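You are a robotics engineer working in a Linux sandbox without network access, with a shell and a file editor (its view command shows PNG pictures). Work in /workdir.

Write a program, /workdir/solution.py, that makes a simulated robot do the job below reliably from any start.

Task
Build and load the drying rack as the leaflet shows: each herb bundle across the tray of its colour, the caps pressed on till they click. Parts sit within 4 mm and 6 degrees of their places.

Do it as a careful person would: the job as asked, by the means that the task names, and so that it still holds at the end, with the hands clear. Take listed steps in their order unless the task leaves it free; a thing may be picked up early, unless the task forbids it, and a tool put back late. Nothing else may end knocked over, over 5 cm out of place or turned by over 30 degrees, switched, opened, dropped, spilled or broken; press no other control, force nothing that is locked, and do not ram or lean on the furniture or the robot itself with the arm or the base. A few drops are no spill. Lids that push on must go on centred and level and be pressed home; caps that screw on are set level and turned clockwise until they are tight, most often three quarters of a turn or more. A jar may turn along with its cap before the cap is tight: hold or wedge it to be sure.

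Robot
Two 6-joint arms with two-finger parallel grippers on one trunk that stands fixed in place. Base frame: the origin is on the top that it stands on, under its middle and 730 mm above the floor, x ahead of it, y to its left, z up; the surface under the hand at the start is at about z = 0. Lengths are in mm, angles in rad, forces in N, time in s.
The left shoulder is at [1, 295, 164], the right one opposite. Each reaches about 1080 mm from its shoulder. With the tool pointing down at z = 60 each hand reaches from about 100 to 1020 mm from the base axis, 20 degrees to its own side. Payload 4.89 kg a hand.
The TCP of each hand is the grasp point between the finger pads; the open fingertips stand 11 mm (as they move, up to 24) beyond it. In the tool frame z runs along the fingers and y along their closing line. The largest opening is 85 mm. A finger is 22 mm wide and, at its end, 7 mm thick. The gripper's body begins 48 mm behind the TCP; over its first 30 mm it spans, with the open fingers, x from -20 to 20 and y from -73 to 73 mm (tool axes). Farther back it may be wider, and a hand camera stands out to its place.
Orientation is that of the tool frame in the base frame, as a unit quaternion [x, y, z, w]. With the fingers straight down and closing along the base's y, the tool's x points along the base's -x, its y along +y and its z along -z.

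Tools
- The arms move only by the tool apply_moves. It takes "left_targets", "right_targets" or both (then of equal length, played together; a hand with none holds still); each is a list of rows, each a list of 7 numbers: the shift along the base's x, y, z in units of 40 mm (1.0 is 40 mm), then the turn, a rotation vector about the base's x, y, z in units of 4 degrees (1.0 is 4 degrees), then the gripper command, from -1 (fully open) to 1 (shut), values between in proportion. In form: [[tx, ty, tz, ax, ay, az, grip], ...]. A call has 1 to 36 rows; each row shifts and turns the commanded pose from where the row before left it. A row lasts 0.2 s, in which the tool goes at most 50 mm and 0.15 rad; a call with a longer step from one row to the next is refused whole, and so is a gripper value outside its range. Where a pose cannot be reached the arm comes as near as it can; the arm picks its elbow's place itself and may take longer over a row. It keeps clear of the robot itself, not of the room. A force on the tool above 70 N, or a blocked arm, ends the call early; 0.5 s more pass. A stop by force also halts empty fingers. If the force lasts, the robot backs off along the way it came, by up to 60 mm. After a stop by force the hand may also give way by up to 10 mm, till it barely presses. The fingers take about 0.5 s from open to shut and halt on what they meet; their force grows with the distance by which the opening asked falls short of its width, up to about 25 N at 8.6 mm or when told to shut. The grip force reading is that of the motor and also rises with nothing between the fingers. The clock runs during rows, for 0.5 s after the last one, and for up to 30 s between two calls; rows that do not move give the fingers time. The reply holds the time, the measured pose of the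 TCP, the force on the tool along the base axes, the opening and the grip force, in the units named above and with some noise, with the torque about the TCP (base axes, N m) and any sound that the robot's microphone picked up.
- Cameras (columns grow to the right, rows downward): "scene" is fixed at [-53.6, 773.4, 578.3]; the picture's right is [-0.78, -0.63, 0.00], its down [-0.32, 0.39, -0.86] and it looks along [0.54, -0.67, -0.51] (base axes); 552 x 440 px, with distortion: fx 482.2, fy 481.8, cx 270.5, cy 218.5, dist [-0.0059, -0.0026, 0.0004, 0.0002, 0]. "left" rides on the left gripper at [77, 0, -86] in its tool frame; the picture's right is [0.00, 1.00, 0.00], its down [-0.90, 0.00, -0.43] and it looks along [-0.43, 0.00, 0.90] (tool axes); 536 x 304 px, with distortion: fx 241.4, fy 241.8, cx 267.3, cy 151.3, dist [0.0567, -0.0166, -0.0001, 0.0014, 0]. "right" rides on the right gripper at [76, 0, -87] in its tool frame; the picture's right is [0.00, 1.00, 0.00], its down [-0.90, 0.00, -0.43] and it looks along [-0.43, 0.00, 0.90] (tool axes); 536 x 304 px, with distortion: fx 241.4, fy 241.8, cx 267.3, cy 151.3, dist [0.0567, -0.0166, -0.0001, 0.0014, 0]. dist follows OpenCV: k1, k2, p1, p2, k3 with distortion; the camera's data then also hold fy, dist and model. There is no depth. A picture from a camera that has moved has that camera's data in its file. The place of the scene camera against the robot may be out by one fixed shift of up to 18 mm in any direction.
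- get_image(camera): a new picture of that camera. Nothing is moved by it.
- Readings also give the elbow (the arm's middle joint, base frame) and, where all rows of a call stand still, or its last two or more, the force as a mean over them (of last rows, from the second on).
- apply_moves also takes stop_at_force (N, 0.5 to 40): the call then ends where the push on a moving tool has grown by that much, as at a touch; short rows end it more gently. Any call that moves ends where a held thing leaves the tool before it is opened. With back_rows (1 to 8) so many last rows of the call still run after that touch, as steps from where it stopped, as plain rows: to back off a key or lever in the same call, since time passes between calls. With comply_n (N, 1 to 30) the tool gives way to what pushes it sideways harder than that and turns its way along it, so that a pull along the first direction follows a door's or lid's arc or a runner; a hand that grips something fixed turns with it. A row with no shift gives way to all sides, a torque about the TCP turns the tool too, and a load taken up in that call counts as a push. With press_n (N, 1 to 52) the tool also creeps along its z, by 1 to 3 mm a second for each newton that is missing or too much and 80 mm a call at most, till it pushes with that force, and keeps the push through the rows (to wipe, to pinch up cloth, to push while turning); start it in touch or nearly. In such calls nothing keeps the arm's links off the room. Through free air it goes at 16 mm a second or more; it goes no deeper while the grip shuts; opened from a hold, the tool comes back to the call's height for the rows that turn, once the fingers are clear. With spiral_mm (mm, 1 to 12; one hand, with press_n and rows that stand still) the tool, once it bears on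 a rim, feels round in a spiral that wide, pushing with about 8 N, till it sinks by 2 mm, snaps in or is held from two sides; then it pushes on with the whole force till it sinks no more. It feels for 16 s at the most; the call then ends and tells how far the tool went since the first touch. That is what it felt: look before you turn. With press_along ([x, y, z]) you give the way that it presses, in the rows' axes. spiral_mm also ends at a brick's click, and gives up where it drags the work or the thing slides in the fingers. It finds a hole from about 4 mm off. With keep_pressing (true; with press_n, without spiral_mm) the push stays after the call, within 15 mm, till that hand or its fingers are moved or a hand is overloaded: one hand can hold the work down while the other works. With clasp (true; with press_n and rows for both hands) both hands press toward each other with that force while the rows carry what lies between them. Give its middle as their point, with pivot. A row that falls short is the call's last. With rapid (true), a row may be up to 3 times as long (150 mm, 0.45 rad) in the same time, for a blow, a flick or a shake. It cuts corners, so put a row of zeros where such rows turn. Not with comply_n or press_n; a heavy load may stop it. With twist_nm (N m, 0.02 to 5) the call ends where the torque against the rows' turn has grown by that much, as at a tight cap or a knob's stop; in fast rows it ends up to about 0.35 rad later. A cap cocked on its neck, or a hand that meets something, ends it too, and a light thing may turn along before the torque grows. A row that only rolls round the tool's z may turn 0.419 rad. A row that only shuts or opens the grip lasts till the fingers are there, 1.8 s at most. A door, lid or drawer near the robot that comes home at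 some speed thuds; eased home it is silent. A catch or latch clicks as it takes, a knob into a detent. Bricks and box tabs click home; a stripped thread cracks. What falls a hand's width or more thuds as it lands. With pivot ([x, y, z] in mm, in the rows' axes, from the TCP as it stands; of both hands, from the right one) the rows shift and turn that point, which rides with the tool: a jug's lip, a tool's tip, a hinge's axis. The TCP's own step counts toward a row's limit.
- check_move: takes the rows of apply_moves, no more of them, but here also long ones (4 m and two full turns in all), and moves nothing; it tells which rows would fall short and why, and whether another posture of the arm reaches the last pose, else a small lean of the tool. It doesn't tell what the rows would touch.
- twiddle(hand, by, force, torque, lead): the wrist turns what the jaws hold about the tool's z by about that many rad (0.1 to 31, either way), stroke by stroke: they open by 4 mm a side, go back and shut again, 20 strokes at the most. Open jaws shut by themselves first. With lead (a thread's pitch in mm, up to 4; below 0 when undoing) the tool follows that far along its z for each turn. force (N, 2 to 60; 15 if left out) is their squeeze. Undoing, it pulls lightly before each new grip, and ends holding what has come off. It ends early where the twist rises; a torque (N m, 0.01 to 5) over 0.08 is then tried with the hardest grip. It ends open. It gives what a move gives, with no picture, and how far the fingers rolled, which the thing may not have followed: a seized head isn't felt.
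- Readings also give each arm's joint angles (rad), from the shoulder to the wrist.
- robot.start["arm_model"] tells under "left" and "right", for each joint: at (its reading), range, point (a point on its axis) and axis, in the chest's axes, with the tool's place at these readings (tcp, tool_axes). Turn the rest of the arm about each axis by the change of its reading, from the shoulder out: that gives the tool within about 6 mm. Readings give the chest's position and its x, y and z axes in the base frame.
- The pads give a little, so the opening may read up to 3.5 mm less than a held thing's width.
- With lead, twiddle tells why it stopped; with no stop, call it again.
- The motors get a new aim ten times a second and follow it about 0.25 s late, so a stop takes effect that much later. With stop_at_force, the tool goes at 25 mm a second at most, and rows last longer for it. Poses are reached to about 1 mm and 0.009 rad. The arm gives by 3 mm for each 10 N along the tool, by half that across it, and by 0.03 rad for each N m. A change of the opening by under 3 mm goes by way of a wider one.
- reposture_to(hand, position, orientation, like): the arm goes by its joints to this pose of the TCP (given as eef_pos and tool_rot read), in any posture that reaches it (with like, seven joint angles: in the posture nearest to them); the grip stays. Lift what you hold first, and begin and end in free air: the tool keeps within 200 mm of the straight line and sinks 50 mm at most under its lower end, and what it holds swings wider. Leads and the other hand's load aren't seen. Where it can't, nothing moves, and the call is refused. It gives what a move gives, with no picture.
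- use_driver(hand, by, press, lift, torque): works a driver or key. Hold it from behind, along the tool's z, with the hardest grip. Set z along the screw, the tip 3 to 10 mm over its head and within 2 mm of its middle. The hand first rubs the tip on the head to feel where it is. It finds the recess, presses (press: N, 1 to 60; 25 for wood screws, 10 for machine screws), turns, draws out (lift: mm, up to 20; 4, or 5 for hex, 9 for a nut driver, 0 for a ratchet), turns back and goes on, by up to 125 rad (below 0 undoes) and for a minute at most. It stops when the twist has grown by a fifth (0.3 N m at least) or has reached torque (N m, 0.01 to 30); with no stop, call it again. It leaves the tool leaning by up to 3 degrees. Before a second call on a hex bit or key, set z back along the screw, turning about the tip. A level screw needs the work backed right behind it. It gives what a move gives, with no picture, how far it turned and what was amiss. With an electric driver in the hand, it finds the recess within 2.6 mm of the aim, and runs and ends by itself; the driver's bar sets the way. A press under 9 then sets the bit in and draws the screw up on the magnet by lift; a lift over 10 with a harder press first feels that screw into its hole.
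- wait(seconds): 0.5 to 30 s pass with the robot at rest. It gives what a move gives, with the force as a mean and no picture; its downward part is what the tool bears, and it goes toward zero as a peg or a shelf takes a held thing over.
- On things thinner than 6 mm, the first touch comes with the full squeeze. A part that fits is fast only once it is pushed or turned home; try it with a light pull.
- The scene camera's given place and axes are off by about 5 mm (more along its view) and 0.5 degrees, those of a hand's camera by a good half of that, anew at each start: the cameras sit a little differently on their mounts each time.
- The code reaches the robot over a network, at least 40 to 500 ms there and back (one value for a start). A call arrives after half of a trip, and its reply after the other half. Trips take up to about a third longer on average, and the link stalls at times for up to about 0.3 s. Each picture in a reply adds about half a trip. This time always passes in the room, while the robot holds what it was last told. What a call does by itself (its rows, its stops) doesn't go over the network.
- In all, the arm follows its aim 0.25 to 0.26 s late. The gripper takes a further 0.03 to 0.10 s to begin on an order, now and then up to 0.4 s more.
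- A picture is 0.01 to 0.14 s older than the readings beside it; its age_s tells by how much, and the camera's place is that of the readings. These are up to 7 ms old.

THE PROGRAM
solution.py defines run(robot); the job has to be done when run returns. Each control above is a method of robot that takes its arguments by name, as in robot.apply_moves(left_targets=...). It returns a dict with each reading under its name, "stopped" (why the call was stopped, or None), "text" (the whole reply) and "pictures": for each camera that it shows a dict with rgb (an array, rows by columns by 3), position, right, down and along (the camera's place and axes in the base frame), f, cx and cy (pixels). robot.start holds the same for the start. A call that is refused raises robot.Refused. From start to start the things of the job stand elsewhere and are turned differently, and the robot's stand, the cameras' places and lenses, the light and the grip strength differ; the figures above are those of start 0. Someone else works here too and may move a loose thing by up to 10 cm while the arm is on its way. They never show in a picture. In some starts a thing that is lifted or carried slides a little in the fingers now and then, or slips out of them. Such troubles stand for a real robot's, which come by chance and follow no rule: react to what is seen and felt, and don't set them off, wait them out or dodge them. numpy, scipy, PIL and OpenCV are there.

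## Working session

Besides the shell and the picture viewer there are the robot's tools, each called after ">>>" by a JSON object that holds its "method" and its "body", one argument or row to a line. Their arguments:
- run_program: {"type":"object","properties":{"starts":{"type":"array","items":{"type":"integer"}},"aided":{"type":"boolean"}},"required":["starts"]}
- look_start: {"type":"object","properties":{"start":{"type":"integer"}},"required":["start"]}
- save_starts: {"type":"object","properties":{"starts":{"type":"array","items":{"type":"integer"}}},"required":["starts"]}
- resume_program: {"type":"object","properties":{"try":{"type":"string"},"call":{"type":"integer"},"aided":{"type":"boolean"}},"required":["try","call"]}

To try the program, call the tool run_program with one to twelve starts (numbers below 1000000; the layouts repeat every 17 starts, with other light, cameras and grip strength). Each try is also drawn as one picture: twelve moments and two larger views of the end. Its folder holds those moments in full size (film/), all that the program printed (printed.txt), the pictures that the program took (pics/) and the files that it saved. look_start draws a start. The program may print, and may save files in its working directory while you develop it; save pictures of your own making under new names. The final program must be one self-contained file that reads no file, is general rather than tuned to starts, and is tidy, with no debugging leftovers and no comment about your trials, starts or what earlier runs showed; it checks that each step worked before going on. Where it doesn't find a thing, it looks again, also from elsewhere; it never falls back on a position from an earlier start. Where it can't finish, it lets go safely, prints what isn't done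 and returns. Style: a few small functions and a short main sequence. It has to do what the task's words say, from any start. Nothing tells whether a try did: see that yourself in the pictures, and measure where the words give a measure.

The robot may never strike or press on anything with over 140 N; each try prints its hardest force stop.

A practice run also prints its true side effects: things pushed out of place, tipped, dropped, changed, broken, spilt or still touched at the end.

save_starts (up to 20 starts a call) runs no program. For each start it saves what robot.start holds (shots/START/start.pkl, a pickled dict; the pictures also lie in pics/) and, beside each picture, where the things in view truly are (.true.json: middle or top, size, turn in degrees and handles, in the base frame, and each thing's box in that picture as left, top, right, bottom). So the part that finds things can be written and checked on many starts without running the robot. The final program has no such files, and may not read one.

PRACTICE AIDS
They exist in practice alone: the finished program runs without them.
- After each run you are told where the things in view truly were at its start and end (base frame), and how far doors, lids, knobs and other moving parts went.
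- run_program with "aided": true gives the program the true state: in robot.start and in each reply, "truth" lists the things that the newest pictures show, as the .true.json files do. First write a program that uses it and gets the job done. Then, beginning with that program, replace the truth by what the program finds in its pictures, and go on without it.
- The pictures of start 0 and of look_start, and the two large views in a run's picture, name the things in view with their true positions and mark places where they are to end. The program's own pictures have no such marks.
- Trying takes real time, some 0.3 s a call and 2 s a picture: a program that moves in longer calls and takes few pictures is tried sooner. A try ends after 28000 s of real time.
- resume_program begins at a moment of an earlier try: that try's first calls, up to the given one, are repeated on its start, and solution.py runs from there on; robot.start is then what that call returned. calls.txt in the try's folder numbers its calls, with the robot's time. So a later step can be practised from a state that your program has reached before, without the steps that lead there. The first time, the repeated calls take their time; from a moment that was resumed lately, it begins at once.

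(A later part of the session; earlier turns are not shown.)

```bash
cd /workdir/dev; cat p1_geom.py p2_parts.py
```

```text
"""Builds and loads the herb drying rack with two arms, guided by the hand cameras.

Lengths are in mm, angles in degrees unless noted; a pose is a 4 x 4 matrix.
"""
import re
from contextlib import suppress
from copy import copy
from dataclasses import dataclass, field
from functools import cache
from itertools import chain, combinations, islice, product

import cv2
import numpy as np
from numpy.linalg import inv, norm
from scipy.optimize import least_squares
from scipy.spatial.distance import cdist
from scipy.spatial.transform import Rotation

RANDOM = np.random.default_rng(0)


class Failed(Exception):
    """A step did not work out."""


# ---------------------------------------------------------------- geometry

def frame(x=0, y=0, z=0, yaw=0, pitch=0, roll=0):
    """One pose, or a stack of poses if arrays are given."""
    values = np.stack(np.broadcast_arrays(x, y, z, yaw, pitch, roll), -1)
    return rigid(values[..., :3], Rotation.from_euler("ZYX", values[..., 3:], degrees=True))


def rigid(position, rotation):
    pose = np.zeros(np.shape(position)[:-1] + (4, 4))
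    pose[..., :3, :3], pose[..., :3, 3], pose[..., 3, 3] = rotation.as_matrix(), position, 1
    return pose


def apply(pose, points):
    return np.asarray(points) @ np.swapaxes(pose[..., :3, :3], -1, -2) + pose[..., None, :3, 3]


def raised(pose, height):
    return frame(z=height) @ pose


def heading(pose):
    return np.degrees(np.arctan2(pose[1, 0], pose[0, 0]))


def difference(start, end):
    """The shift and the rotation vector that lead from one pose to another."""
    turn = Rotation.from_matrix(end[:3, :3] @ start[:3, :3].T)
    return end[:3, 3] - start[:3, 3], turn.as_rotvec(degrees=True)


def apart(start, end):
    return tuple(norm(part) for part in difference(start, end))


def unit(vector):
    return vector / norm(vector, axis=-1, keepdims=True)


def lattice(xs, ys, zs, step):
    """Points that fill a box; each extent is a pair or a single value."""
    axes = [np.linspace(np.min(a), np.max(a), int(np.ceil(np.ptp(a) / step)) + 1) for a in (xs, ys, zs)]
    return np.stack(np.meshgrid(*axes), -1).reshape(-1, 3)


class Block:
    """A box, or a rod along z, with its edges and the normals of the two faces at each edge."""

    def __init__(self, xs, ys, zs, pose=np.eye(4), rod=False):
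        extent = np.array([xs, ys, zs], float)
        self.pose, half = pose @ frame(*extent.mean(1)), np.ptp(extent, axis=1) / 2
        self.half = half * ((.7, .7, 1) if rod else 1)
        self.points = apply(self.pose, lattice(*np.c_[-half, half], step=60))
        angles = np.radians(np.arange(0, 360, 22.5) if rod else np.arange(45, 360, 90))
        ring = np.c_[np.cos(angles), np.sin(angles), 0 * angles] * half * (1 if rod else np.sqrt(2))
        after, up = np.roll(ring, -1, 0), 0 * ring + (0, 0, 1)
        out, top = unit(ring + after), up * half
        ends = np.hstack([(ring + top, after + top), (ring - top, after - top), (after - top, after + top)])
        faces = np.hstack([(out, up), (out, -up), (out, np.roll(out, -1, 0))])
        self.edges = np.vstack([apply(self.pose, ends), faces @ self.pose[:3, :3].T]).swapaxes(0, 1)

    def moved(self, pose):
        block = copy(self)
        block.pose, block.points, block.edges = pose @ self.pose, apply(pose, self.points), moved_edges(self.edges, pose)
        return block


def moved_edges(edges, pose):
    return edges @ pose[:3, :3].T + np.outer((1, 1, 0, 0), pose[:3, 3])


def rod(x, y, radius, zs, pose=np.eye(4)):
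    return Block((x - radius, x + radius), (y - radius, y + radius), zs, pose, rod=True)


def mouth(hole):
    """The rim of a hole, as edges that count from every side."""
    rim = hole.edges[:len(hole.edges) // 3].copy()
    rim[:, 2] = -rim[:, 3]
    return rim


class Solids:
    """The blocks of several things, for distances and lines of sight."""

    def __init__(self, things):
        blocks = [(thing.pose @ block.pose, block.half) for thing in things for block in thing.kind.blocks]
        self.inverse = np.float32(inv([pose for pose, _ in blocks])[:, :3]).reshape(-1, 4)
        self.half = np.float32([half for _, half in blocks])[..., None]

    def local(self, points):
        """Points in the frame of each block: blocks by axes by points."""
        return (self.inverse[:, :3] @ np.float32(points).T + self.inverse[:, 3:]).reshape(len(self.half), 3, -1)

    def distance(self, points):
        out = abs(self.local(points)) - self.half
        return (norm(np.maximum(out, 0), axis=1) + np.minimum(out.max(1), 0)).min(0)

    def hide(self, eye, points):
        start = self.local([eye])
        way = self.local(points) - start + 1e-9
        near, far = (.3 - self.half - start) / way, (self.half - .3 - start) / way
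        enter, leave = np.minimum(near, far).max(1), np.maximum(near, far).min(1)
        return ((enter < leave) & (enter > 0) & (enter < 1)).any(0)


# ---------------------------------------------------------------- the parts

# Mean and spread of brightness, redness and blueness against the table top (see Picture.relative_tones).
PALETTE = {
    "table": ((-.05, 0, -.02), (.28, .028, .1)), "shade": ((-.9, .03, -.18), (.45, .045, .16)),
    "pale": ((.1, 0, .19), (.32, .025, .08)), "white": ((.2, .01, .45), (.4, .03, .11)),
    "brown": ((-.85, .2, 0), (.4, .055, .14)), "hole": ((-2.7, .4, 0), (.6, .35, .35)),
    "black": ((-1.4, .04, .34), (.38, .07, .15)),
    "green": ((-.4, -.95, -.4), (.45, .25, .35)), "yellow": ((0, -.25, -.6), (.45, .13, .4)),
    "red": ((-1.2, 1.1, .55), (.55, .4, .25)), "purple": ((-.9, .58, 1.1), (.5, .22, .28))}
COLOURS = list(PALETTE)
HERBS = {"green": "mint", "yellow": "chamomile", "red": "rose", "purple": "lavender"}
LEDGES = (41, 83, 125, 167)
WINDOWS = list(product((-1, 1), (59.5, 101.5, 143.5)))
DOWN = frame(pitch=180)
FINGERTIP = 23.5


@dataclass(eq=False)
class Kind:
    """A part's shape, standing on its origin, with how it looks and how it is held.

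    rough_holds only serve to move it aside; rests are the other ways that it can lie, and pinches the holds for those.
    turns are those about its z that leave it the same.
    """
    name: str
    blocks: list
    marks: list = field(default_factory=list)
    lines: list = field(default_factory=list)
    holds: list = field(default_factory=list)
    rough_holds: list = field(default_factory=list)
    pinches: list = field(default_factory=list)
    rests: list = ()
    turns: tuple = (0, 180)
    loose: bool = True
    tint: list = ()

    def __post_init__(self):
        corners = np.vstack([block.points for block in self.blocks])
        self.extent = np.c_[corners.min(0), corners.max(0)]
        self.middle, self.size = self.extent.mean(1), np.ptp(corners, axis=0).max()
        self.hull = lattice(*self.extent, step=max(20, self.size / 12))
        self.rests = [raised(turn, -apply(turn, corners)[:, 2].min()) for turn in (np.eye(4), *self.rests)]
        self.edges = np.vstack([block.edges for block in self.blocks] + self.lines)
        self.marks = np.vstack(self.marks or [np.empty((0, 5))])
        self.solids = Solids([Thing(self, np.eye(4))])

    @cache
    def marks_shown(self, eye):
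        """Which marks count from a viewpoint: the part may neither hide one nor lie behind one off it."""
        beyond = np.where(self.marks[:, 4:] < 0, 3, .96)
        return ~self.solids.hide(eye, eye + beyond * (self.marks[:, :3] - eye))


@dataclass(eq=False)
class Thing:
    """A thing in the room; its pose is None while that is unknown. With two doubts it may have fallen over."""
    kind: Kind
    pose: np.ndarray = None
    built: bool = False
    last_seen: np.ndarray = None
    doubts: int = 0

    @property
    def middle(self):
        return apply(self.pose, [self.kind.middle])[0]

    @property
    def upright(self):
        return self.pose[2, 2] > .99

    def holds(self, rough=False):
        return self.kind.holds + self.kind.rough_holds * rough + self.kind.pinches * (not self.upright)

    def distance(self, points):
        return self.kind.solids.distance(apply(inv(self.pose), points))

    def lose(self, doubts=0):
        self.doubts += doubts
        if self.pose is not None:
            self.last_seen, self.pose = self.middle, None


@dataclass(eq=False)
class Hold:
    """The tool's pose on a part, the part's width there and the opening to come with."""
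    pose: np.ndarray
    width: float
    opening: float
    cost: float


def marks(colour, weight, *points):
    """Points that show a colour, or that do not show it if the weight is negative."""
    points = np.vstack(points)
    return np.c_[points, np.tile((COLOURS.index(colour), weight / len(points)), (len(points), 1))]


def tint(*colours):
    return sorted({COLOURS.index(colour) for colour in colours})


def fence(xs, ys, z, step):
    points = lattice(xs, ys, z, step)
    return points[np.isin(points[:, 0], xs) | np.isin(points[:, 1], ys)]


def ring(x, y, zs, step):
    """Points round a rectangle of these half sizes, at several heights."""
    return np.vstack([fence((-x, x), (-y, y), z, step) for z in zs])


def circle(radius, z, step=30):
    return np.array([(radius * np.cos(a), radius * np.sin(a), z) for a in np.radians(range(0, 360, step))])


def holds(tips, width, opening, yaws=(0, 180), tilts=(0,), rolls=(0,), cost=0):
    """Holds with the fingertips no lower than a point, tilting about the closing line and rolling across it."""
    return [Hold(frame(z=11 * abs(np.sin(np.radians(tilt))) + abs(roll) * opening / 100) @ frame(*tips, yaw, -tilt, roll)
                 @ frame(z=FINGERTIP) @ DOWN, width, opening, cost + abs(tilt) / 5 + 2 * abs(roll))
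            for yaw, tilt, roll in product(yaws, tilts, rolls)]


def fingertip(opening):
    """How far the fingertips stand beyond the TCP."""
    return 24 - 13 * (opening / 85) ** 2


def pinches(places, width, opening, depth, angles):
    """Holds that close along the y of some poses, come at angles to their z and reach so deep beyond their origins."""
    return [Hold(place @ frame(pitch=angle) @ frame(z=fingertip(width) - depth, yaw=yaw) @ DOWN, width, opening, 40)
            for place, angle, yaw in product(places, angles, (0, 180))]


def tray_kind(colour):
    body = [Block((-76, 76), (-38, -30), (0, 24)), rod(0, 12, 8, (38, 58), frame(roll=90)),
            Block((-64, 64), (-30, 58), (0, 4)), Block((-64, 64), (52, 58), (0, 16)),
            Block((-64, -58), (-30, 58), (0, 16)), Block((58, 64), (-30, 58), (0, 16))]
    looks = [marks(colour, .55, lattice((-73, 73), -34, 23, 12)), marks(colour, .25, lattice((-4, 4), (-55, -43), 16, 6)),
             marks(colour, -.75, lattice((-56, 56), -25, 22, 16), [(x, -44, 2) for x in (-65, -45, -20, 20, 45, 65)],
                   [(x, -34, z) for x in (-88, -80, 80, 88) for z in (2, 22)], [(x, -50, 12) for x in (-14, 14)]),
             marks("white", .2, fence((-52, 52), (-22, 46), 4, 18)),
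             marks("white", -.25, fence((-69, 69), (-34, 63), 14, 20))]
    leans = (0, -15, 15, -30, 30, -42, 42)
    walls = (holds((0, 55, 6), 6, 22, tilts=leans) + holds((61, 6, 6), 6, 22, (90, -90), leans)
             + holds((-61, 6, 6), 6, 22, (90, -90), leans))
    return Kind(colour + " tray", body, looks, holds=holds((0, -50, .8), 16, 34, (90,), (12, 18)), rough_holds=walls,
                turns=(0,), tint=tint(colour))


def bundle_kind(colour):
    looks = [marks(colour, 1, lattice((-44, 44), (-9, 9), 13, 8)),
             marks(colour, -1, ring(53, 19, [9], 9), ring(60, 25, [9], 17))]
    return Kind(HERBS[colour] + " bundle", [Block((-50, 50), (-16, 16), (0, 18))], looks,
                holds=holds((0, 0, 3), 32, 46, tilts=(0, -15, 15, -28, 28)),
                rough_holds=holds((0, 0, 3), 32, 46, tilts=(-45, 45)) + holds((0, 0, 11.5), 32, 40, cost=45)
                + holds((0, 0, 4), 32, 44, tilts=(0, -15, 15, -30, 30), rolls=(-13, 13)),
                tint=tint(colour, "green", colour if colour == "green" else "yellow"))


FOOT = Kind("foot", [Block((-95, 95), (-58, 58), (0, 32))],
            [marks("brown", .6, ring(91, 54, [32], 20), lattice((-45, 45), (-25, 25), 32, 30)),
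             marks("hole", .4, *(lattice(x, (-40, 40), 32, 12) for x in (-73, -69, 69, 73))),
             marks("brown", -1, ring(99, 62, (0, 32), 22), ring(109, 72, [16], 30))],
            [mouth(Block((x - 5.4, x + 5.4), (-45.5, 45.5), (6, 32))) for x in (-71, 71)],
            [hold for x in (-85.7, 85.7) for hold in holds((x, 0, 27), 18.5, 21.5, (90, -90))], turns=(0,))
LADDER = Kind("ladder side",
              [Block((-5, 5), (-45, 45), zs) for zs in ((0, 26), (192, 207))]
              + [Block((-5, 5), ys, (0, 207)) for ys in ((-45, -29), (29, 45))]
              + [Block((-13, 13), (-45, 45), (z - 5, z)) for z in LEDGES]
              + [rod(0, y, radius, zs) for y in (-34, 34) for radius, zs in ((4, (207, 225)), (2.7, (225, 229)))],
              holds=holds((0, 0, 183), 10, 26, (90, -90)),
              pinches=holds((0, 0, 188), 10, 26, (90, -90), (0, -20, 20, -40, 40), cost=20)
              + pinches([frame(0, 37 * side, z, yaw) for side, z in WINDOWS for yaw in (0, 180)], 16, 32, 7, (70, 90, 110))
              + pinches([frame(0, 37 * side, z, 90 * side) for side, z in WINDOWS], 10, 26, 7, (70, 90, 110)),
              rests=[frame(pitch=90), frame(roll=90)])
RAIL = Kind("top rail", [Block((-88, 88), (-10, 10), (0, 12))],
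            [marks("brown", 1, ring(85, 6, [11], 12)), marks("brown", -1, ring(92, 14, [6], 14), ring(99, 20, [6], 25))],
            [mouth(rod(x, 0, 4.5, (0, 12))) for x in (-71, 0, 71)],
            holds((0, 0, 2.5), 20, 34, tilts=(0, -15, 15, -30, 30)),
            [hold for x in (-40, 0, 40) for hold in holds((x, 0, 1.5), 20, 30, tilts=(0, -25, 25), rolls=(-10, 0, 10))],
            pinches([frame(x, 0, 6, roll=roll) for x in (-25, 0, 25) for roll in (-90, 90)], 12, 20, -2.5, (0,)),
            [frame(roll=90)])
CAP = Kind("cap", [rod(0, 0, 9, (0, 15)), rod(0, 0, 6.5, (15, 18))],
           [marks("black", 1, circle(5, 17), circle(5, 3)), marks("black", -1, circle(14, 9), circle(20, 9))],
           holds=holds((0, 0, 4), 18, 32, range(0, 360, 15), (0, -12, 12, -25, 25, -40, 40)),
           pinches=pinches(frame(z=13, yaw=range(0, 360, 30)), 18, 32, 2.5, (65, 80))
           + pinches(frame(z=8, yaw=range(0, 360, 30)), 18, 32, 0, (135,)),
           rests=[frame(pitch=90), frame(pitch=180)], turns=tuple(range(0, 360, 30)))
SIGN = Kind("sign", [rod(0, 0, 4, (0, 14)), rod(0, 0, 8, (14, 28)), Block((-33, 33), (-4, 4), (28, 66))],
            holds=holds((0, 0, 44), 8, 24), pinches=pinches(frame(z=54, yaw=(90, -90)), 66, 80, 2, (75, 90)),
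            rests=[frame(roll=90)], turns=(0,))
HOLDER = Kind("holder", [Block((-58, 58), (-55, 55), (0, 32)), Block((-20, 20), (55, 118), (0, 32))],
              [marks("brown", .7, ring(54, 51, (6, 30), 14), lattice((-40, 40), 0, 32, 10)),
               marks("brown", .3, fence((-16, 16), (62, 114), 30, 11)),
               marks("brown", -1, ring(64, 61, (0, 32), 16), fence((-26, 26), (64, 124), 16, 12))],
              turns=(0,), loose=False)
SLOPE = frame(pitch=-60)
LEAFLET = Kind("leaflet", [Block((0, 314), (-210, 210), (-4, 4), SLOPE), Block((3, 193), (-210, 210), (0, 4))]
               + [Block((z / 1.7, 193), (-210, 210), (0, z)) for z in (50, 100, 150, 200)],
               [marks("white", 1, apply(SLOPE, fence((5, 105), (-205, 205), 0, 15))),
                marks("white", -1, lattice(-6, (-210, 210), 0, 20), *(lattice((0, 30), y, 0, 3) for y in (-216, 216)))],
               turns=(0,), loose=False)
CORNER = Kind("corner of the room",
              [Block((0, 100), (-100, 1400), (0, 900)), Block((-900, 0), (-100, 0), (0, 900)),
               Block((-30, 0), (490, 1400), (170, 900)), Block((-900, -530), (0, 50), (200, 270))],
              [marks("pale", 1, lattice(6, (10, 300), 0, 20), lattice((-400, -10), -6, 0, 25)),
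               marks("pale", -1, lattice(-6, (10, 300), 0, 20), lattice((-400, -10), 6, 0, 25))], turns=(0,), loose=False)
CAMERA_POLE = Kind("pole", [Block((-18, 18), (-18, 18), (0, 1200)), Block((-42, 42), (-42, 42), (0, 110)),
                            Block((-120, 70), (-32, 32), (100, 170))], loose=False)
TRAYS = {colour: tray_kind(colour) for colour in HERBS}
BUNDLES = {colour: bundle_kind(colour) for colour in HERBS}

# Where the parts stand in the holder, and where they belong on the foot.
STORED = [(LADDER, frame(0, -32, 6, 90)), (LADDER, frame(0, 32, 6, 90)), (SIGN, frame(0, 98, 21))]
SEATS = {LADDER: [frame(x, 0, 6) for x in (-71, 71)], RAIL: [frame(0, y, 213) for y in (34, -34)],
         CAP: [frame(x, y, 225) for y in (34, -34) for x in (-71, 71)], SIGN: [frame(0, 34, 211)]}
DEPTHS = {LADDER: 26, RAIL: 22, CAP: 10, SIGN: 14}
TOPS = {LADDER: 207, RAIL: 12, CAP: 18, SIGN: 66}
TRAY_SEATS = {colour: frame(0, -17, 5 + ledge) for colour, ledge in zip(HERBS, LEDGES)}
BUNDLE_SEAT, BUNDLE_PLAY = frame(0, 11, 4), 8
PUSHING_HOLDS = holds((0, -51, 2), 16, 34, (90,), (26, 32, 38))
HOLDER.solids = Solids([Thing(kind, place) for kind, place in STORED] + [Thing(HOLDER, np.eye(4))])
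```

```bash
cd /workdir/dev; cat p7_hand.py
```

```text
# ---------------------------------------------------------------- planning

@dataclass
class Plan:
    """Which arm takes a part by which hold, from where, and the part's last poses on the way to its place."""
    arm: Arm
    hold: Hold
    start: np.ndarray
    way: np.ndarray


def from_above(pose):
    return np.array([raised(pose, HOVER), pose])


def options(arms, kind, holds, starts, ways, things):
    """Plans for bringing a part from one of some starts along one of some ways, the most comfortable first."""
    space = cache(lambda arm, opening: Space(arm, opening, things))
    starts, ways = np.reshape(starts, (-1, 4, 4)), [way @ frame(yaw=turn) for way in ways for turn in kind.turns]
    ends = np.array([way[-1] for way in ways])

    def tightness(arm, hold, way):
        stops = [*way @ hold.pose, *approach(way[-1] @ hold.pose)[1::-1]]
        if space(arm, hold.opening).room(stops[-3]) < 1 or space(arm, 85).room(stops[-1]) < 1:
            return np.inf
        room = space(arm, hold.opening).room_along(stops)
        return 100 / (2 + min(room, 15)) - 100 / 17 if room >= 1 else np.inf

    def stretch(poses):
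        return np.array([abs(norm(poses[:, :2, 3] - SHOULDER[:2] * (1, arm.sign), axis=1) - 400) / 40 for arm in arms])

    costs = (np.array([hold.cost for hold in holds])[:, None, None] - starts[:, :3, 0] @ ends[:, :3, 0].T
             + stretch(starts)[:, None, :, None] + stretch(ends)[:, None, None])
    taken, placed = set(), set()
    while costs.min(initial=np.inf) < np.inf:
        arm, hold, start, way = np.unravel_index(costs.argmin(), costs.shape)
        if (arm, hold, start) not in taken and (len(starts) == 1 or (arm, hold, way) in placed):
            taken.add((arm, hold, start))
            costs[arm, hold, start] += tightness(arms[arm], holds[hold], from_above(starts[start]))
        elif (arm, hold, way) not in placed:
            placed.add((arm, hold, way))
            costs[arm, hold, :, way] += tightness(arms[arm], holds[hold], ways[way])
        else:
            costs[(arm, hold, start, way) if len(starts) == 1 else np.s_[:, :, start]] = np.inf
            yield Plan(arms[arm], holds[hold], starts[start], ways[way])


def passable(plan, kind, things):
    """Whether the arm has a way to a plan's start, across with the part, and back."""
    arm, tool = plan.arm, plan.hold.pose
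    empty, loaded = Space(arm, 85, things), Space(arm, plan.hold.width, things, None, Thing(kind), inv(tool))
    legs = ((loaded, raised(plan.start, HOVER) @ tool, plan.way[0] @ tool),
            (empty, home(arm.sign), approach(plan.start @ tool)[0]), (empty, approach(plan.way[-1] @ tool)[0], home(arm.sign)))
    return all(next(space.routes(a, b, 120), None) for space, a, b in legs)


def choose(scene, thing, ways, rough=False, ignored=()):
    """The best plan for a part as it lies, or None."""
    things = scene.besides(thing, *ignored)
    plans = islice(options(scene.arms, thing.kind, thing.holds(rough), [thing.pose], ways, things), 8)
    return next((plan for plan in plans if passable(plan, thing.kind, things)), None)


def reachable(scene, thing, things, rough=False):
    return any(options(scene.arms, thing.kind, thing.holds(rough), [thing.pose], [from_above(thing.pose)], things))


def free_spots(scene, thing, near, avoid=()):
    """Places on the table with room for a thing, the nearest to a point first; a fallen thing may stay lying."""
    (_, far), (right, left) = scene.table()
    x, y, yaw = RANDOM.uniform((150, right + 100, -180), (far - 100, left - 100, 180), (4000, 3)).T
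    rests = RANDOM.choice(thing.kind.rests[:1 if thing.upright else None], 4000)
    solids = Solids([*scene.besides(thing), *avoid])
    for pose in (frame(x, y, 0, yaw) @ rests)[np.argsort(np.hypot(x - near[0], y - near[1]))]:
        if solids.distance(apply(pose, thing.kind.hull)).min() > 20:
            yield pose


# ---------------------------------------------------------------- handling

def withdraw(arm):
    """Opens the fingers just enough and takes them away from a part."""
    arm.load = None
    arm.grip(arm.hold.opening)
    above, back, _ = approach(arm.aim)
    arm.move(line(arm.aim, back, 20) + line(back, above, 20))


def close_on(arm, thing, hold):
    _, back, take = approach(thing.pose @ hold.pose)
    arm.hold = hold
    arm.grip(hold.opening)
    arm.settle(back)
    if not arm.touch(take, 5) or apart(arm.pose, take)[0] < 3:
        arm.settle(take)
        arm.grip(0)
        if abs(arm.width - hold.width) < 4:
            arm.load, arm.grasp, arm.origin = thing, inv(hold.pose), thing.pose
            return
    withdraw(arm)
    thing.doubts += 1
    raise Failed(f"the fingers did not get the {thing.kind.name}")


def grasp(scene, thing, plan):
    """Looks at a part from close by and closes the fingers on it."""
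    plan.arm.hold = plan.hold
    if not scene.find(thing, [scene.view(plan.arm, approach(thing.pose @ plan.hold.pose)[0])]):
        scene.mirages += [copy(thing)] * (thing.kind is CAP)
        thing.doubts += 1
        if thing is not scene.foot:
            thing.lose()
        raise Failed(f"the {thing.kind.name} is not where it was")
    close_on(plan.arm, thing, plan.hold)


def carry(scene, thing, plan, pace=45):
    """Picks a part up and takes it to the start of its way."""
    grasp(scene, thing, plan)
    plan.arm.move(line(plan.arm.aim, raised(plan.arm.aim, HOVER), min(pace, 20)))
    scene.go(plan.arm, plan.way[0] @ plan.hold.pose, pace)


def release(arm, pose):
    """Lets go of a part that has come to rest at a pose."""
    arm.load.pose = pose
    withdraw(arm)


def measure_load(scene, arm, picture):
    """Finds how a part lies in the fingers, which let it slide between them only."""
    fit(arm.load, [picture], scene.besides(arm.load), (2.5, .3, 2.5, .2, 3, .2), arm.pose)
    arm.grasp = inv(arm.pose) @ arm.load.pose


def bring(arm, pose):
    arm.settle(pose @ inv(arm.grasp))


def push(arm, pose, force):
    """Takes a carried part gently towards a pose; tells whether it met something."""
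    return arm.touch(pose @ inv(arm.grasp), force)


def lower(arm, goal):
    """Lowers a carried part until it rests."""
    bring(arm, raised(goal, 30))
    push(arm, raised(goal, -2), 3)
    if arm.load.pose[2, 3] > goal[2, 3] + 10:
        raise Failed(f"something is under the {arm.load.kind.name}")


def shift(scene, thing, spots):
    """Moves a thing to an easy one among the first of some spots."""
    spots = islice(spots, 300)
    while ways := [from_above(spot) for spot in islice(spots, 6)]:
        if plan := choose(scene, thing, ways, rough=True):
            carry(scene, thing, plan)
            lower(plan.arm, plan.way[-1])
            return release(plan.arm, plan.way[-1])
    raise Failed(f"the {thing.kind.name} cannot be moved aside")


def free_up(scene, thing):
    """Moves a loose neighbour away if that keeps the fingers from a part."""
    neighbours = sorted(scene.on_table(), key=lambda other: norm(other.middle - thing.middle))[:4]
    for other in neighbours:
        if choose(scene, thing, [from_above(thing.pose)], rough=True, ignored=[other]):
            if other is not thing:
                shift(scene, other, free_spots(scene, other, other.middle, [Thing(HOLDER, frame(*thing.middle[:2]))]))
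            return
    thing.lose(doubts=1)
    raise Failed(f"the {thing.kind.name} is out of reach")


def plan_for(scene, thing, ways, suits=lambda spot: True):
    """A plan for a part. If there is none as it lies, the part is first put on a suitable spot."""
    for _ in range(3):
        if suits(thing.pose) and (plan := choose(scene, thing, ways)):
            return plan
        if thing in scene.on_table():
            free_up(scene, thing)
            things, spots = scene.besides(thing), free_spots(scene, thing, (thing.middle + ways[0][0, :3, 3]) / 2)
            plans = options(scene.arms, thing.kind, thing.holds(), list(islice(spots, 500 // len(ways))), ways, things)
            shift(scene, thing, (plan.start for plan in plans if suits(plan.start) and passable(plan, thing.kind, things)))
    thing.doubts += 1
    raise Failed(f"there is no way for the {thing.kind.name}")


def put_back(scene, arm):
    """Returns a part to where it was taken from, or else lowers it where it is."""
    thing = arm.load
    thing.doubts += 1
    try:
        scene.ease_up(arm)
        scene.go(arm, raised(arm.origin, HOVER) @ inv(arm.grasp), 14)
        lower(arm, arm.origin)
        release(arm, arm.origin)
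    except Failed:
        if arm.load:
            arm.touch(raised(arm.aim, -apply(thing.pose, thing.kind.hull)[:, 2].min()), 3)
            thing.doubts += 1
            withdraw(arm)


def free_hands(scene):
    for arm in scene.arms:
        if arm.load:
            put_back(scene, arm)
        if arm.pose[2, 3] < 300:
            scene.ease_up(arm)
```

```bash
cd /workdir/dev; cat p8_job.py
```

```text
# ---------------------------------------------------------------- the foot

def tray_way(foot, colour):
    """A carried tray's way onto its ledges; it ends short, where the hand that carries it still clears the rack."""
    return foot @ TRAY_SEATS[colour] @ frame(0, (-100, -14, -14), (10, 10, 0))


def pushing_room(arm, hold, foot, colour, things):
    """The room that an arm has to push a tray home from the end of its way."""
    stops = [*approach(tray_way(foot, colour)[-1] @ hold.pose), foot @ TRAY_SEATS[colour] @ frame(0, 2, 1) @ hold.pose]
    return Space(arm, hold.opening, things).room_along(stops)


def with_frame(scene, foot):
    """What will stand on the table when the trays go in, apart from the loose parts."""
    return ([thing for thing in scene.besides() if not thing.kind.loose or thing.kind is SIGN] + [Thing(FOOT, foot)]
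            + [Thing(kind, foot @ seat) for kind in (LADDER, RAIL, CAP) for seat in SEATS[kind]])


def loadable(scene, foot, margin):
    """Whether every tray could be slid into a rack that stands there."""
    things, tray = with_frame(scene, foot), Thing(TRAYS["green"])

    def carries(arm, hold, way):
        return (Space(arm, hold.opening, things, None, tray, inv(hold.pose)).room(way[0] @ hold.pose) > margin
                and Space(arm, hold.opening, things).room_along(way @ hold.pose) > margin)

    return all(any(carries(arm, hold, tray_way(foot, colour)) for arm in scene.arms for hold in tray.kind.holds)
               and any(pushing_room(arm, hold, foot, colour, things) > margin for arm in scene.arms for hold in PUSHING_HOLDS)
               for colour in HERBS)


def turning_plan(scene):
    """How to drag and turn the foot so that its front is free, and which loose parts lie in the way of that."""
    foot, choices = scene.foot, []
    for x, y, turn in RANDOM.uniform((-130, -130, -190), (70, 130, 190), (1200, 3)):
        way = np.array([foot.pose, *frame(x, y) @ foot.pose @ frame(yaw=np.linspace(0, turn, 13))])
        swept = np.vstack(apply(np.array([*line(*way[:2], 15), *way]), ring(95, 58, [9], 15)))
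        in_way = [thing for thing in scene.besides(foot) if thing.distance(swept).min() < 7]
        if all(thing.kind.loose for thing in in_way):
            choices.append((100 * len(in_way) + np.hypot(x, y) + abs(turn) / 4, way, in_way))
    for _, way, in_way in sorted(choices, key=lambda choice: choice[0]):
        if loadable(scene, way[-1], 8) and (plan := choose(scene, foot, [way], ignored=in_way)):
            return plan, in_way
    raise Failed("there is no room to turn the foot")


def place_foot(scene):
    """The foot stays where it is, unless its front has no room for the trays."""
    foot = scene.foot
    if not loadable(scene, foot.pose, 4):
        plan, in_way = turning_plan(scene)
        for thing in in_way:
            shift(scene, thing, free_spots(scene, thing, thing.middle, [Thing(FOOT, pose) for pose in plan.way]))
        grasp(scene, foot, plan)
        stops, plan.arm.load = [foot.pose, *plan.way[1:]], None
        try:
            plan.arm.move([pose @ plan.hold.pose for a, b in zip(stops, stops[1:]) for pose in line(a, b, 8, 3)])
        finally:
            end = plan.arm.pose @ plan.arm.grasp
            foot.pose = frame(*end[:2, 3], 0, heading(end))
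            withdraw(plan.arm)
        if not scene.find(foot, [scene.view(plan.arm, plan.arm.aim)]):
            raise Failed("the foot is not where it should be")
    foot.built = True


def clear_round_rack(scene):
    """Moves parts that the finished rack would put out of reach, as far as the hands get at them now."""
    foot = scene.foot.pose
    rack = with_frame(scene, foot) + [Thing(TRAYS[colour], foot @ TRAY_SEATS[colour]) for colour in HERBS]
    for thing in scene.on_table():
        if not reachable(scene, thing, rack, True) and reachable(scene, thing, scene.besides(thing), True):
            spots = free_spots(scene, thing, thing.middle, [Thing(FOOT, foot @ frame(y=y)) for y in (-90, 70)])
            shift(scene, thing, (spot for spot in spots if reachable(scene, Thing(thing.kind, spot), rack)))


# ---------------------------------------------------------------- ladders, rails, caps and the sign

def free_seats(scene, kind):
    taken = [thing.pose for thing in scene.built() if thing.kind is kind]
    return [seat for seat in scene.foot.pose @ SEATS[kind] if all(apart(seat, pose)[0] > 10 for pose in taken)]


def lay_flat(scene, rail):
    """A rail that has fallen on its side is leaned over so far that it tips flat when let go."""
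    free_up(scene, rail)
    spots = (spot for spot in free_spots(scene, rail, rail.middle) if spot[2, 2] > .99)
    shift(scene, rail, (spot @ lean for spot in spots for lean in (np.eye(4), frame(z=7.7, roll=50))))
    rail.pose = frame(*rail.pose[:2, 3], 0, heading(rail.pose))


def thread(scene, arm, seat):
    """Feels for the opening under a carried part, round its seat in the foot's frame, and lowers the part into it."""
    part, depth = arm.load, DEPTHS[arm.load.kind]
    for count in range(36):
        if count % 6 == 0:
            bring(arm, scene.foot.pose @ raised(seat, depth + 14))
            picture = scene.picture(arm)
            if not scene.measure_rack([picture]) and arm.pose[2, 2] < -.7:
                raise Failed("the rack is not where it was")
            measure_load(scene, arm, picture)
        radius = .5 * np.sqrt(count)
        goal = (scene.foot.pose @ frame(radius * np.cos(2.4 * count), radius * np.sin(2.4 * count)) @ seat
                @ frame(yaw=min(radius / 3, .5) * np.sin(1.5 * count)))
        bring(arm, raised(goal, part.pose[2, 3] - seat[2, 3]))
        if not push(arm, raised(goal, -10), 3):
            break
        if part.pose[2, 3] < seat[2, 3] + depth / 2 + 1:
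            return
        arm.lift(4)
    part.doubts += 1
    raise Failed(f"the {part.kind.name} does not go in")


def clicked(arm):
    return arm.sounds[-1:] in (["snap"], ["click"])


def press(arm, pose, forces):
    """Presses harder and harder, but not after a click."""
    for force in forces:
        if not clicked(arm):
            arm.touch(pose, force)


def press_home(scene, arm, part):
    """Presses on a mounted part with the shut fingertips, which also tells whether it is down on its seat."""
    top = part.pose @ frame(z=TOPS[part.kind] + FINGERTIP, yaw=range(0, 360, 30)) @ DOWN
    arm, tool = max(product([arm, scene.other(arm)], top),
                    key=lambda choice: min(Space(choice[0], 0, scene.besides(part)).room_along(from_above(choice[1])), 5))
    arm.grip(0)
    scene.go(arm, raised(tool, HOVER))
    arm.settle(raised(tool, 25))
    arm.sounds.clear()
    press(arm, raised(tool, -7), (8, 14, 22) if part.kind is CAP else (6, 10))
    excess = arm.pose[2, 3] - tool[2, 3]
    arm.lift(HOVER)
    if abs(excess) > 3.5 and not clicked(arm):
        part.pose, part.built, part.doubts = raised(part.pose, excess), False, 2
        raise Failed(f"the {part.kind.name} is not on its seat")


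def mount(scene, kind):
    """A part goes into or onto the next seat of its kind; a cap is pressed until it clicks."""
    if not (seats := free_seats(scene, kind)):
        return
    part = scene.the(kind)
    if kind is RAIL and not part.upright:
        lay_flat(scene, part)
    plan = plan_for(scene, part, [from_above(seat) for seat in seats[:1 if part.upright else None]])
    arm, seat = plan.arm, inv(scene.foot.pose) @ plan.way[-1]
    carry(scene, part, plan)
    arm.sounds.clear()
    thread(scene, arm, seat)
    press(arm, raised(arm.aim, -12), (6, 10) if kind is CAP else (6,))
    seated = clicked(arm) if kind is CAP else abs(part.pose[2, 3] - seat[2, 3]) < 2
    part.built = True
    release(arm, scene.foot.pose @ seat)
    if not seated:
        press_home(scene, arm, part)


# ---------------------------------------------------------------- bundles and trays

def look_at_rack(scene, arm, height):
    """Measures the rack from its front, and returns the pictures."""
    for each in arm, scene.other(arm):
        front = apply(scene.foot.pose, [(0, -45, height)])[0]
        pictures = scene.look_at(front, heading(scene.foot.pose) + 90, 230, (50, 35, 20), [each])
        if pictures and scene.measure_rack(pictures):
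            return pictures
    raise Failed("the rack is not where it was")


def lay_bundle(scene, tray, bundle):
    """A bundle goes across its tray; the side wall, which it nudges, tells where the middle is."""
    plan = plan_for(scene, bundle, [from_above(tray.pose @ BUNDLE_SEAT)])
    arm, seat = plan.arm, inv(tray.pose) @ plan.way[-1]
    carry(scene, bundle, plan)
    if not scene.find(tray, [scene.picture(arm)]):
        tray.doubts += 1
        raise Failed(f"the {tray.kind.name} is not where it was")
    lower(arm, tray.pose @ seat)
    clear = raised(tray.pose @ seat, max(bundle.pose[2, 3] - seat[2, 3], 0) + 2)
    bring(arm, clear)
    push(arm, clear @ frame(BUNDLE_PLAY + 5), 9)
    clear = clear @ frame((inv(clear) @ bundle.pose)[0, 3] - BUNDLE_PLAY)
    bring(arm, clear)
    push(arm, raised(clear, -2.5), 3)
    tray.pose = frame(*bundle.middle[:2], seat[2, 3], heading(bundle.pose)) @ inv(seat)
    release(arm, tray.pose @ seat)
    pictures = scene.look_at(bundle.middle, heading(arm.aim) + 180, 220, (0, 15), [arm]) or [scene.view(arm, arm.aim)]
    if not (scene.find(tray, pictures) and scene.find(bundle, pictures)):
        raise Failed(f"the {bundle.kind.name} is not seen in its tray")


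def fill_tray(scene, colour):
    """Puts a tray within easy reach if need be and lays its bundle in; returns the plan for carrying the tray."""
    tray, bundle, ways = scene.the(TRAYS[colour]), scene.the(BUNDLES[colour]), [tray_way(scene.foot.pose, colour)]

    def fillable(pose):
        things = [*scene.besides(tray, bundle), Thing(tray.kind, pose)]
        flat = pose[2, 3] < 1 and pose[2, 2] > .9999
        return flat and reachable(scene, Thing(bundle.kind, pose @ BUNDLE_SEAT), things)

    plan_for(scene, tray, ways, fillable)
    for _ in range(3):
        lay_bundle(scene, tray, bundle)
        offset = inv(tray.pose @ BUNDLE_SEAT) @ bundle.pose
        if abs(offset[0, 3]) < 4 and abs(offset[1, 3]) < 3 and abs(offset[1, 0]) < .08:
            return plan_for(scene, tray, ways)
    raise Failed(f"the {bundle.kind.name} does not lie true in its tray")


def slide_in(scene, colour, plan):
    """A filled tray goes by its knob onto its ledges."""
    tray, bundle, arm = scene.the(TRAYS[colour]), scene.the(BUNDLES[colour]), plan.arm
    look_at_rack(scene, arm, TRAY_SEATS[colour][2, 3])
    plan.way = tray_way(scene.foot.pose, colour)
    bundle.lose()
    carry(scene, tray, plan, 14)
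    for aside in (0, 1.5, -1.5):
        outside, inside, short = tray_way(scene.foot.pose, colour) @ frame(aside)
        measure_load(scene, arm, scene.picture(arm))
        if apart(arm.grasp, inv(plan.hold.pose))[1] > 10:
            raise Failed(f"the {tray.kind.name} sags in the fingers")
        bring(arm, outside)
        if not push(arm, inside, 2) or apart(tray.pose, inside)[0] < 3:
            push(arm, raised(short, -1), 3)
            bundle.pose = short @ BUNDLE_SEAT
            return release(arm, short)
        bring(arm, outside)
    raise Failed(f"the {tray.kind.name} caught on the rack")


def push_home(scene, colour):
    """A tray on its ledges is pushed against its stop by a hand that leans away from the rack, and eased back."""
    tray, bundle, foot = scene.the(TRAYS[colour]), scene.the(BUNDLES[colour]), scene.foot
    arms, things = sorted(scene.arms, key=lambda arm: apart(arm.pose, tray.pose)[0]), scene.besides(tray, bundle)
    arm, hold = max(product(arms, PUSHING_HOLDS), key=lambda choice: min(pushing_room(*choice, foot.pose, colour, things), 8))
    scene.go(arm, approach(tray.pose @ hold.pose)[0])
    close_on(arm, tray, hold)
    seat = foot.pose @ TRAY_SEATS[colour]
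    push(arm, seat @ frame(0, 5, 1.5), 5)
    bring(arm, tray.pose @ frame(0, -3, -1.5))
    bundle.pose = seat @ BUNDLE_SEAT
    release(arm, seat)
    pictures = look_at_rack(scene, arm, seat[2, 3])
    tray.pose = seat = foot.pose @ TRAY_SEATS[colour]
    fit(tray, pictures, scene.besides(tray, bundle), (2, 2, 0, 1, 0, 0))
    if apart(tray.pose, seat)[0] > 5:
        raise Failed(f"the {tray.kind.name} is not home")
    tray.pose, tray.built, bundle.pose, bundle.built = seat, True, seat @ BUNDLE_SEAT, True


def load_tray(scene, colour):
    if scene.the(TRAYS[colour]) in scene.on_table():
        slide_in(scene, colour, fill_tray(scene, colour))
    push_home(scene, colour)


# ---------------------------------------------------------------- the job

def persist(scene, step, *arguments):
    """Does a step; after trouble the hands are freed, the table is surveyed and other holds are preferred."""
    for attempt in range(6):
        try:
            if attempt and scene.foot.pose is not None:
                free_hands(scene)
                scene.survey_again()
            return step(scene, *arguments)
        except (Failed, scene.robot.Refused) as trouble:
            if attempt == 5:
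                raise Failed(trouble) from trouble
            print(f"Trying again: {trouble}")
            for hold in filter(None, (arm.hold for arm in scene.arms)):
                hold.cost += 5


def build(scene):
    persist(scene, Scene.survey)
    persist(scene, place_foot)
    for kind in LADDER, RAIL, CAP:
        persist(scene, clear_round_rack)
        for _ in SEATS[kind]:
            persist(scene, mount, kind)
    for colour in HERBS:
        persist(scene, load_tray, colour)
    persist(scene, mount, SIGN)


def run(robot):
    scene = Scene(robot)
    try:
        build(scene)
        print("The rack is built and loaded.")
    except Failed as trouble:
        missing = [thing.kind.name for thing in scene.things if thing.kind.loose and not thing.built]
        print(f"Not finished, because {trouble}. Not in place: {', '.join(missing)}.")
    with suppress(Failed, robot.Refused):
        free_hands(scene)
        for arm in scene.arms:
            scene.park(arm)
```

```bash
cd /workdir/dev; cat p4_body.py p5_move.py
```

```text
# ---------------------------------------------------------------- the robot's body

SHOULDER = np.array([60., 420, 164])
JOINT_RANGES = np.array([(-2.9, 2.9), (-1.6, 1.9), (.15, 2.8), (-1.1, 4.7), (.3, 2.85), (-2.98, 2.98)])
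# The arm is covered by so many balls of such a radius on each stretch between two of its stations.
BALL_COUNTS, BALL_RADII = (3, 3, 10, 3, 9, 3, 3, 3), (76, 66, 62, 64, 50, 50, 50, 48)
BALL_PLACES = np.vstack([np.linspace(a, b, count) for a, b, count in zip(np.eye(9), np.eye(9)[1:], BALL_COUNTS)])


def cross(a, b):
    return np.array([a[1] * b[2] - a[2] * b[1], a[2] * b[0] - a[0] * b[2], a[0] * b[1] - a[1] * b[0]])


@cache
def hand_balls(opening):
    tip, y = fingertip(opening), opening / 2
    finger = [(x, y + 7, tip - back, 7.5) for x in (-5, 5) for back in (7, 17, 27, 36)]
    finger += [(0, y + 17, tip - 46, 16), (0, 40 + y / 3, -48, 20), (0, 50, -70, 23), (0, 18, -70, 24)]
    rest = [(0, 0, -105, 42), (0, 0, -145, 44), (77, 0, -90, 28), (48, 0, -105, 24), (-42, 0, -95, 24)]
    return np.vstack([finger, np.multiply(finger, (1, -1, 1, 1)), rest])


def posture(sign, tool, opening):
    """How far (rad) an arm stays within its joints' ranges, and the balls that cover it from its base out."""
    mirror = np.array([1, sign, 1])
    x, z = tool[:3, 0] * mirror, tool[:3, 2] * mirror
    wrist = tool[:3, 3] * mirror - 242.1 * z
    way = wrist - SHOULDER
    pan = -np.arctan2(way[1], way[0]) - np.arcsin(min(134 / norm(way[:2]), 1))
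    out, side = np.array([np.cos(pan), -np.sin(pan), 0]), np.array([np.sin(pan), np.cos(pan), 0])
    link = unit(cross(z, side))
    far, high = (way - 100 * link) @ out, (way - 100 * link)[2]
    bend = np.arccos(np.clip((far ** 2 + high ** 2 - 425 ** 2 - 392 ** 2) / (2 * 425 * 392), -1, 1))
    lift = np.arctan2(far, high) - np.arctan2(392 * np.sin(bend), 425 + 392 * np.cos(bend))
    angles = np.array([pan, lift, bend, lift + bend - np.arctan2(-link[2], link @ out),
                       np.arccos(-z @ side), np.arctan2(x @ cross(z, link), -x @ link)])
    slack = min(*(angles - JOINT_RANGES[:, 0]), *(JOINT_RANGES[:, 1] - angles), norm(way[:2]) / 140 - 1)
    elbow = SHOULDER + 425 * (np.sin(lift) * out + (0, 0, np.cos(lift)))
    stations = [SHOULDER - (0, 0, 164), SHOULDER, SHOULDER - 138 * side, elbow - 138 * side, elbow - 8 * side,
                wrist - 100 * link + 130 * side, wrist - 110 * link, wrist + 12 * link, wrist + 70 * z]
    hand = hand_balls(round(opening))
    centres = np.vstack([BALL_PLACES @ stations * mirror, apply(tool, hand[:, :3])])
    return slack, np.column_stack([centres, np.hstack([np.repeat(BALL_RADII, BALL_COUNTS), hand[:, 3]])])


def gap(balls, others):
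    return (cdist(balls[:, :3], others[:, :3]) - balls[:, 3:] - others[:, 3]).min()


# ---------------------------------------------------------------- moving

HOVER = 70


def between(start, end, share):
    shift, turn = difference(start, end)
    return rigid(start[:3, 3] + share * shift,
                 Rotation.from_rotvec(share * turn, degrees=True) * Rotation.from_matrix(start[:3, :3]))


def line(start, end, step=40, swing=7):
    """Poses along a straight way, without its start."""
    count = int(np.ceil(max(*np.divide(apart(start, end), (step, swing)), 1)))
    return list(between(start, end, np.arange(1, count + 1)[:, None] / count))


def arc(sign, start, end, long_way):
    """Poses along a swing round an arm's base; a load that is level at both ends stays level."""
    *_, z, w = Rotation.from_matrix(end[:3, :3] @ start[:3, :3].T).as_quat(canonical=True)
    twist = np.degrees(2 * np.arctan2(z, w))
    twist -= long_way * np.copysign(360, twist)
    base = frame(*SHOULDER[:2] * (1, sign))
    a, b = inv(base) @ start, inv(base) @ end
    first, last = (np.degrees(np.arctan2(pose[1, 3], pose[0, 3])) for pose in (a, b))
    shift, lean = difference(frame(yaw=-first) @ a, frame(yaw=-last) @ b)[0], difference(a, frame(yaw=-twist) @ b)[1]
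    length = norm(shift) + np.radians(abs(last - first)) * max(norm(a[:2, 3]), norm(b[:2, 3]))
    shares = np.linspace(0, 1, int(max(length / 40, (abs(twist) + norm(lean)) / 7)) + 2)[1:]
    places = apply(frame(yaw=shares * (last - first)), [a[:3, 3]])[:, 0] + (
        apply(frame(yaw=first + shares * (last - first)), [shift])[:, 0] * shares[:, None])
    turns = (Rotation.from_euler("z", shares[:, None] * twist, degrees=True)
             * Rotation.from_rotvec(shares[:, None] * lean, degrees=True) * Rotation.from_matrix(a[:3, :3]))
    return list(base @ rigid(places, turns))


def home(sign):
    return frame(400, 440 * sign, 380) @ DOWN


def viewpoint(target, distance, yaw, slant, step=(0, 0)):
    """The tool's pose from which its camera looks at a point, or a step beside it, slanting from the vertical."""
    return frame(*target, yaw, -slant) @ frame(*step, distance) @ DOWN @ inv(frame(77, 0, -86, pitch=-25.5))


def approach(tool):
    """The empty hand's last poses on its way to a hold: it comes from above and then along its fingers."""
    return [raised(tool @ frame(z=-45), HOVER - 45), tool @ frame(z=-32), tool]


class Arm:
    """One arm with its hand, its camera and what it holds; aim is the commanded pose, pose the measured one."""

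    def __init__(self, robot, side):
        self.robot, self.side, self.sign = robot, side, 1 if side == "left" else -1
        self.mount, self.opening, self.sounds = np.eye(4), 85, []
        self.load = self.hold = self.grasp = self.origin = None
        self.read(robot.start)
        self.aim = self.pose

    def read(self, reply):
        self.pose = rigid(reply[self.side + "_eef_pos"], Rotation.from_quat(reply[self.side + "_tool_rot"]))
        self.width, self.force = reply[self.side + "_gripper_width"], np.array(reply[self.side + "_ft_force"])
        self.sounds += re.findall(r"\b(snap|click|pop)\b", "".join(re.findall("heard:.*", reply["text"])))
        if self.load:
            self.load.pose = self.pose @ self.grasp
        return reply

    def balls(self):
        return posture(self.sign, self.pose, self.width)[1]

    def rows(self, poses):
        return {self.side + "_targets": [[*map(float, shift / 40), *map(float, turn / 4), float(1 - self.opening / 42.5)]
                                         for shift, turn in map(difference, [self.aim, *poses], poses)]}

    def follow(self, poses, **options):
        """Runs through poses, until the robot stops; the aim is then drawn towards what was measured."""
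        for first in range(0, len(poses), 36):
            way = poses[first:first + 36]
            reply = self.read(self.robot.apply_moves(**self.rows(way), **options))
            if reply["stopped"]:
                passed = [pose for a, b in zip([self.aim, *way], way) for pose in line(a, b, .25)]
                way = [min(passed, key=lambda pose: norm((pose - self.pose)[:3] * (100, 100, 100, 1)))]
            shift, turn = apart(way[-1], self.pose)
            self.aim = between(way[-1], self.pose, 1 if shift > 4 or turn > 1 else .3)
            if self.load and self.width < self.hold.width / 2:
                fallen, self.load = self.load, None
                fallen.lose(doubts=2)
                raise Failed(f"the {fallen.kind.name} slipped out of the fingers")
            if reply["stopped"]:
                break
        return reply

    def move(self, poses):
        """Goes along a free way and eases to rest."""
        reply = self.follow(poses[:-1] + line([self.aim, *poses][-2], poses[-1], 12) + poses[-1:])
        if reply["stopped"] or apart(self.pose, poses[-1])[0] > 15:
            raise Failed(f"the {self.side} arm did not get through: {reply['stopped']}")

    def settle(self, pose):
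        for _ in range(4):
            self.move(line(self.aim, pose))
            if np.less(apart(self.pose, pose), (.8, .35)).all():
                return

    def lift(self, height):
        self.move(line(self.aim, raised(self.aim, height), 20))

    def touch(self, pose, force):
        """Goes gently towards a pose; tells whether something was met on the way."""
        return bool(self.follow(line(self.aim, pose, 4), stop_at_force=force)["stopped"])

    def grip(self, opening):
        if opening != self.opening:
            self.opening = opening
            self.follow([self.aim])


class Space:
    """Where an arm, with a given opening and load, stays clear of everything."""

    def __init__(self, arm, opening, things, other=None, load=None, grasp=None):
        self.sign, self.opening, self.solids = arm.sign, opening, Solids(things)
        self.other = other.balls() if other else posture(-arm.sign, home(-arm.sign), 85)[1]
        self.cargo = apply(grasp, load.kind.hull) if load else None

    def room(self, tool):
        slack, balls = posture(self.sign, tool, self.opening)
        if slack < 0 or gap(balls[28:], balls[:16]) < 25:
            return -np.inf
        moving = balls[3:]
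        to_things = self.solids.distance(moving[:, :3]) - moving[:, 3] - np.where(moving[:, 3] > 45, 10, 0)
        rooms = [3 + 150 * slack, to_things.min(), (moving[:, 2] - moving[:, 3]).min() + 4, gap(moving, self.other) - 25]
        if self.cargo is not None:
            cargo = apply(tool, self.cargo)
            rooms += [self.solids.distance(cargo).min(), cargo[:, 2].min() + 4,
                      gap(np.c_[cargo, 0 * cargo[:, 0]], np.vstack([balls[2:25], self.other[2:]])) - 20]
        return min(rooms)

    def room_along(self, stops):
        return min(self.room(pose) for a, b in zip(stops, stops[1:]) for pose in [a, *line(a, b, 25)])

    def routes(self, start, end, attempts):
        """Free ways up, across and down: plain ones first, then by random stops. Only their ends may be snug."""
        snug = [min(3, self.room(pose) - 1) for pose in (start, end)]

        def free(pose):
            ways = [np.hypot(*(pose - other)[:2, 3]) + apart(pose, other)[1] for other in (start, end)]
            return self.room(pose) >= min(18 if attempt < 300 else 10, *(snug + np.divide(ways, 15)))

        for attempt in range(attempts * (snug[1] > -5)):
            level = max(start[2, 3], end[2, 3]) + 40 * (attempt // 2)
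            rises = (level - start[2, 3], level - end[2, 3]) if attempt < 14 else RANDOM.choice((0, 0, 30, 60, 90, 200), 2)
            stops = [raised(start, rises[0]), raised(end, rises[1])]
            if attempt >= 30 and attempt % 3:
                x, y, z, yaw = RANDOM.uniform((250, -150, 100, -180), (520, 450, 480, 180))
                stops.insert(1, frame(x, self.sign * y, z, yaw) @ frame(*-start[:3, 3]) @ start)
            across = [pose for a, b in zip(stops, stops[1:])
                      for pose in arc(self.sign, a, b, attempt % 2 if attempt < 30 else RANDOM.integers(2))]
            route = line(start, stops[0]) + across + line(stops[-1], end)
            if all(map(free, stops + route[::5] + route)):
                yield route
```

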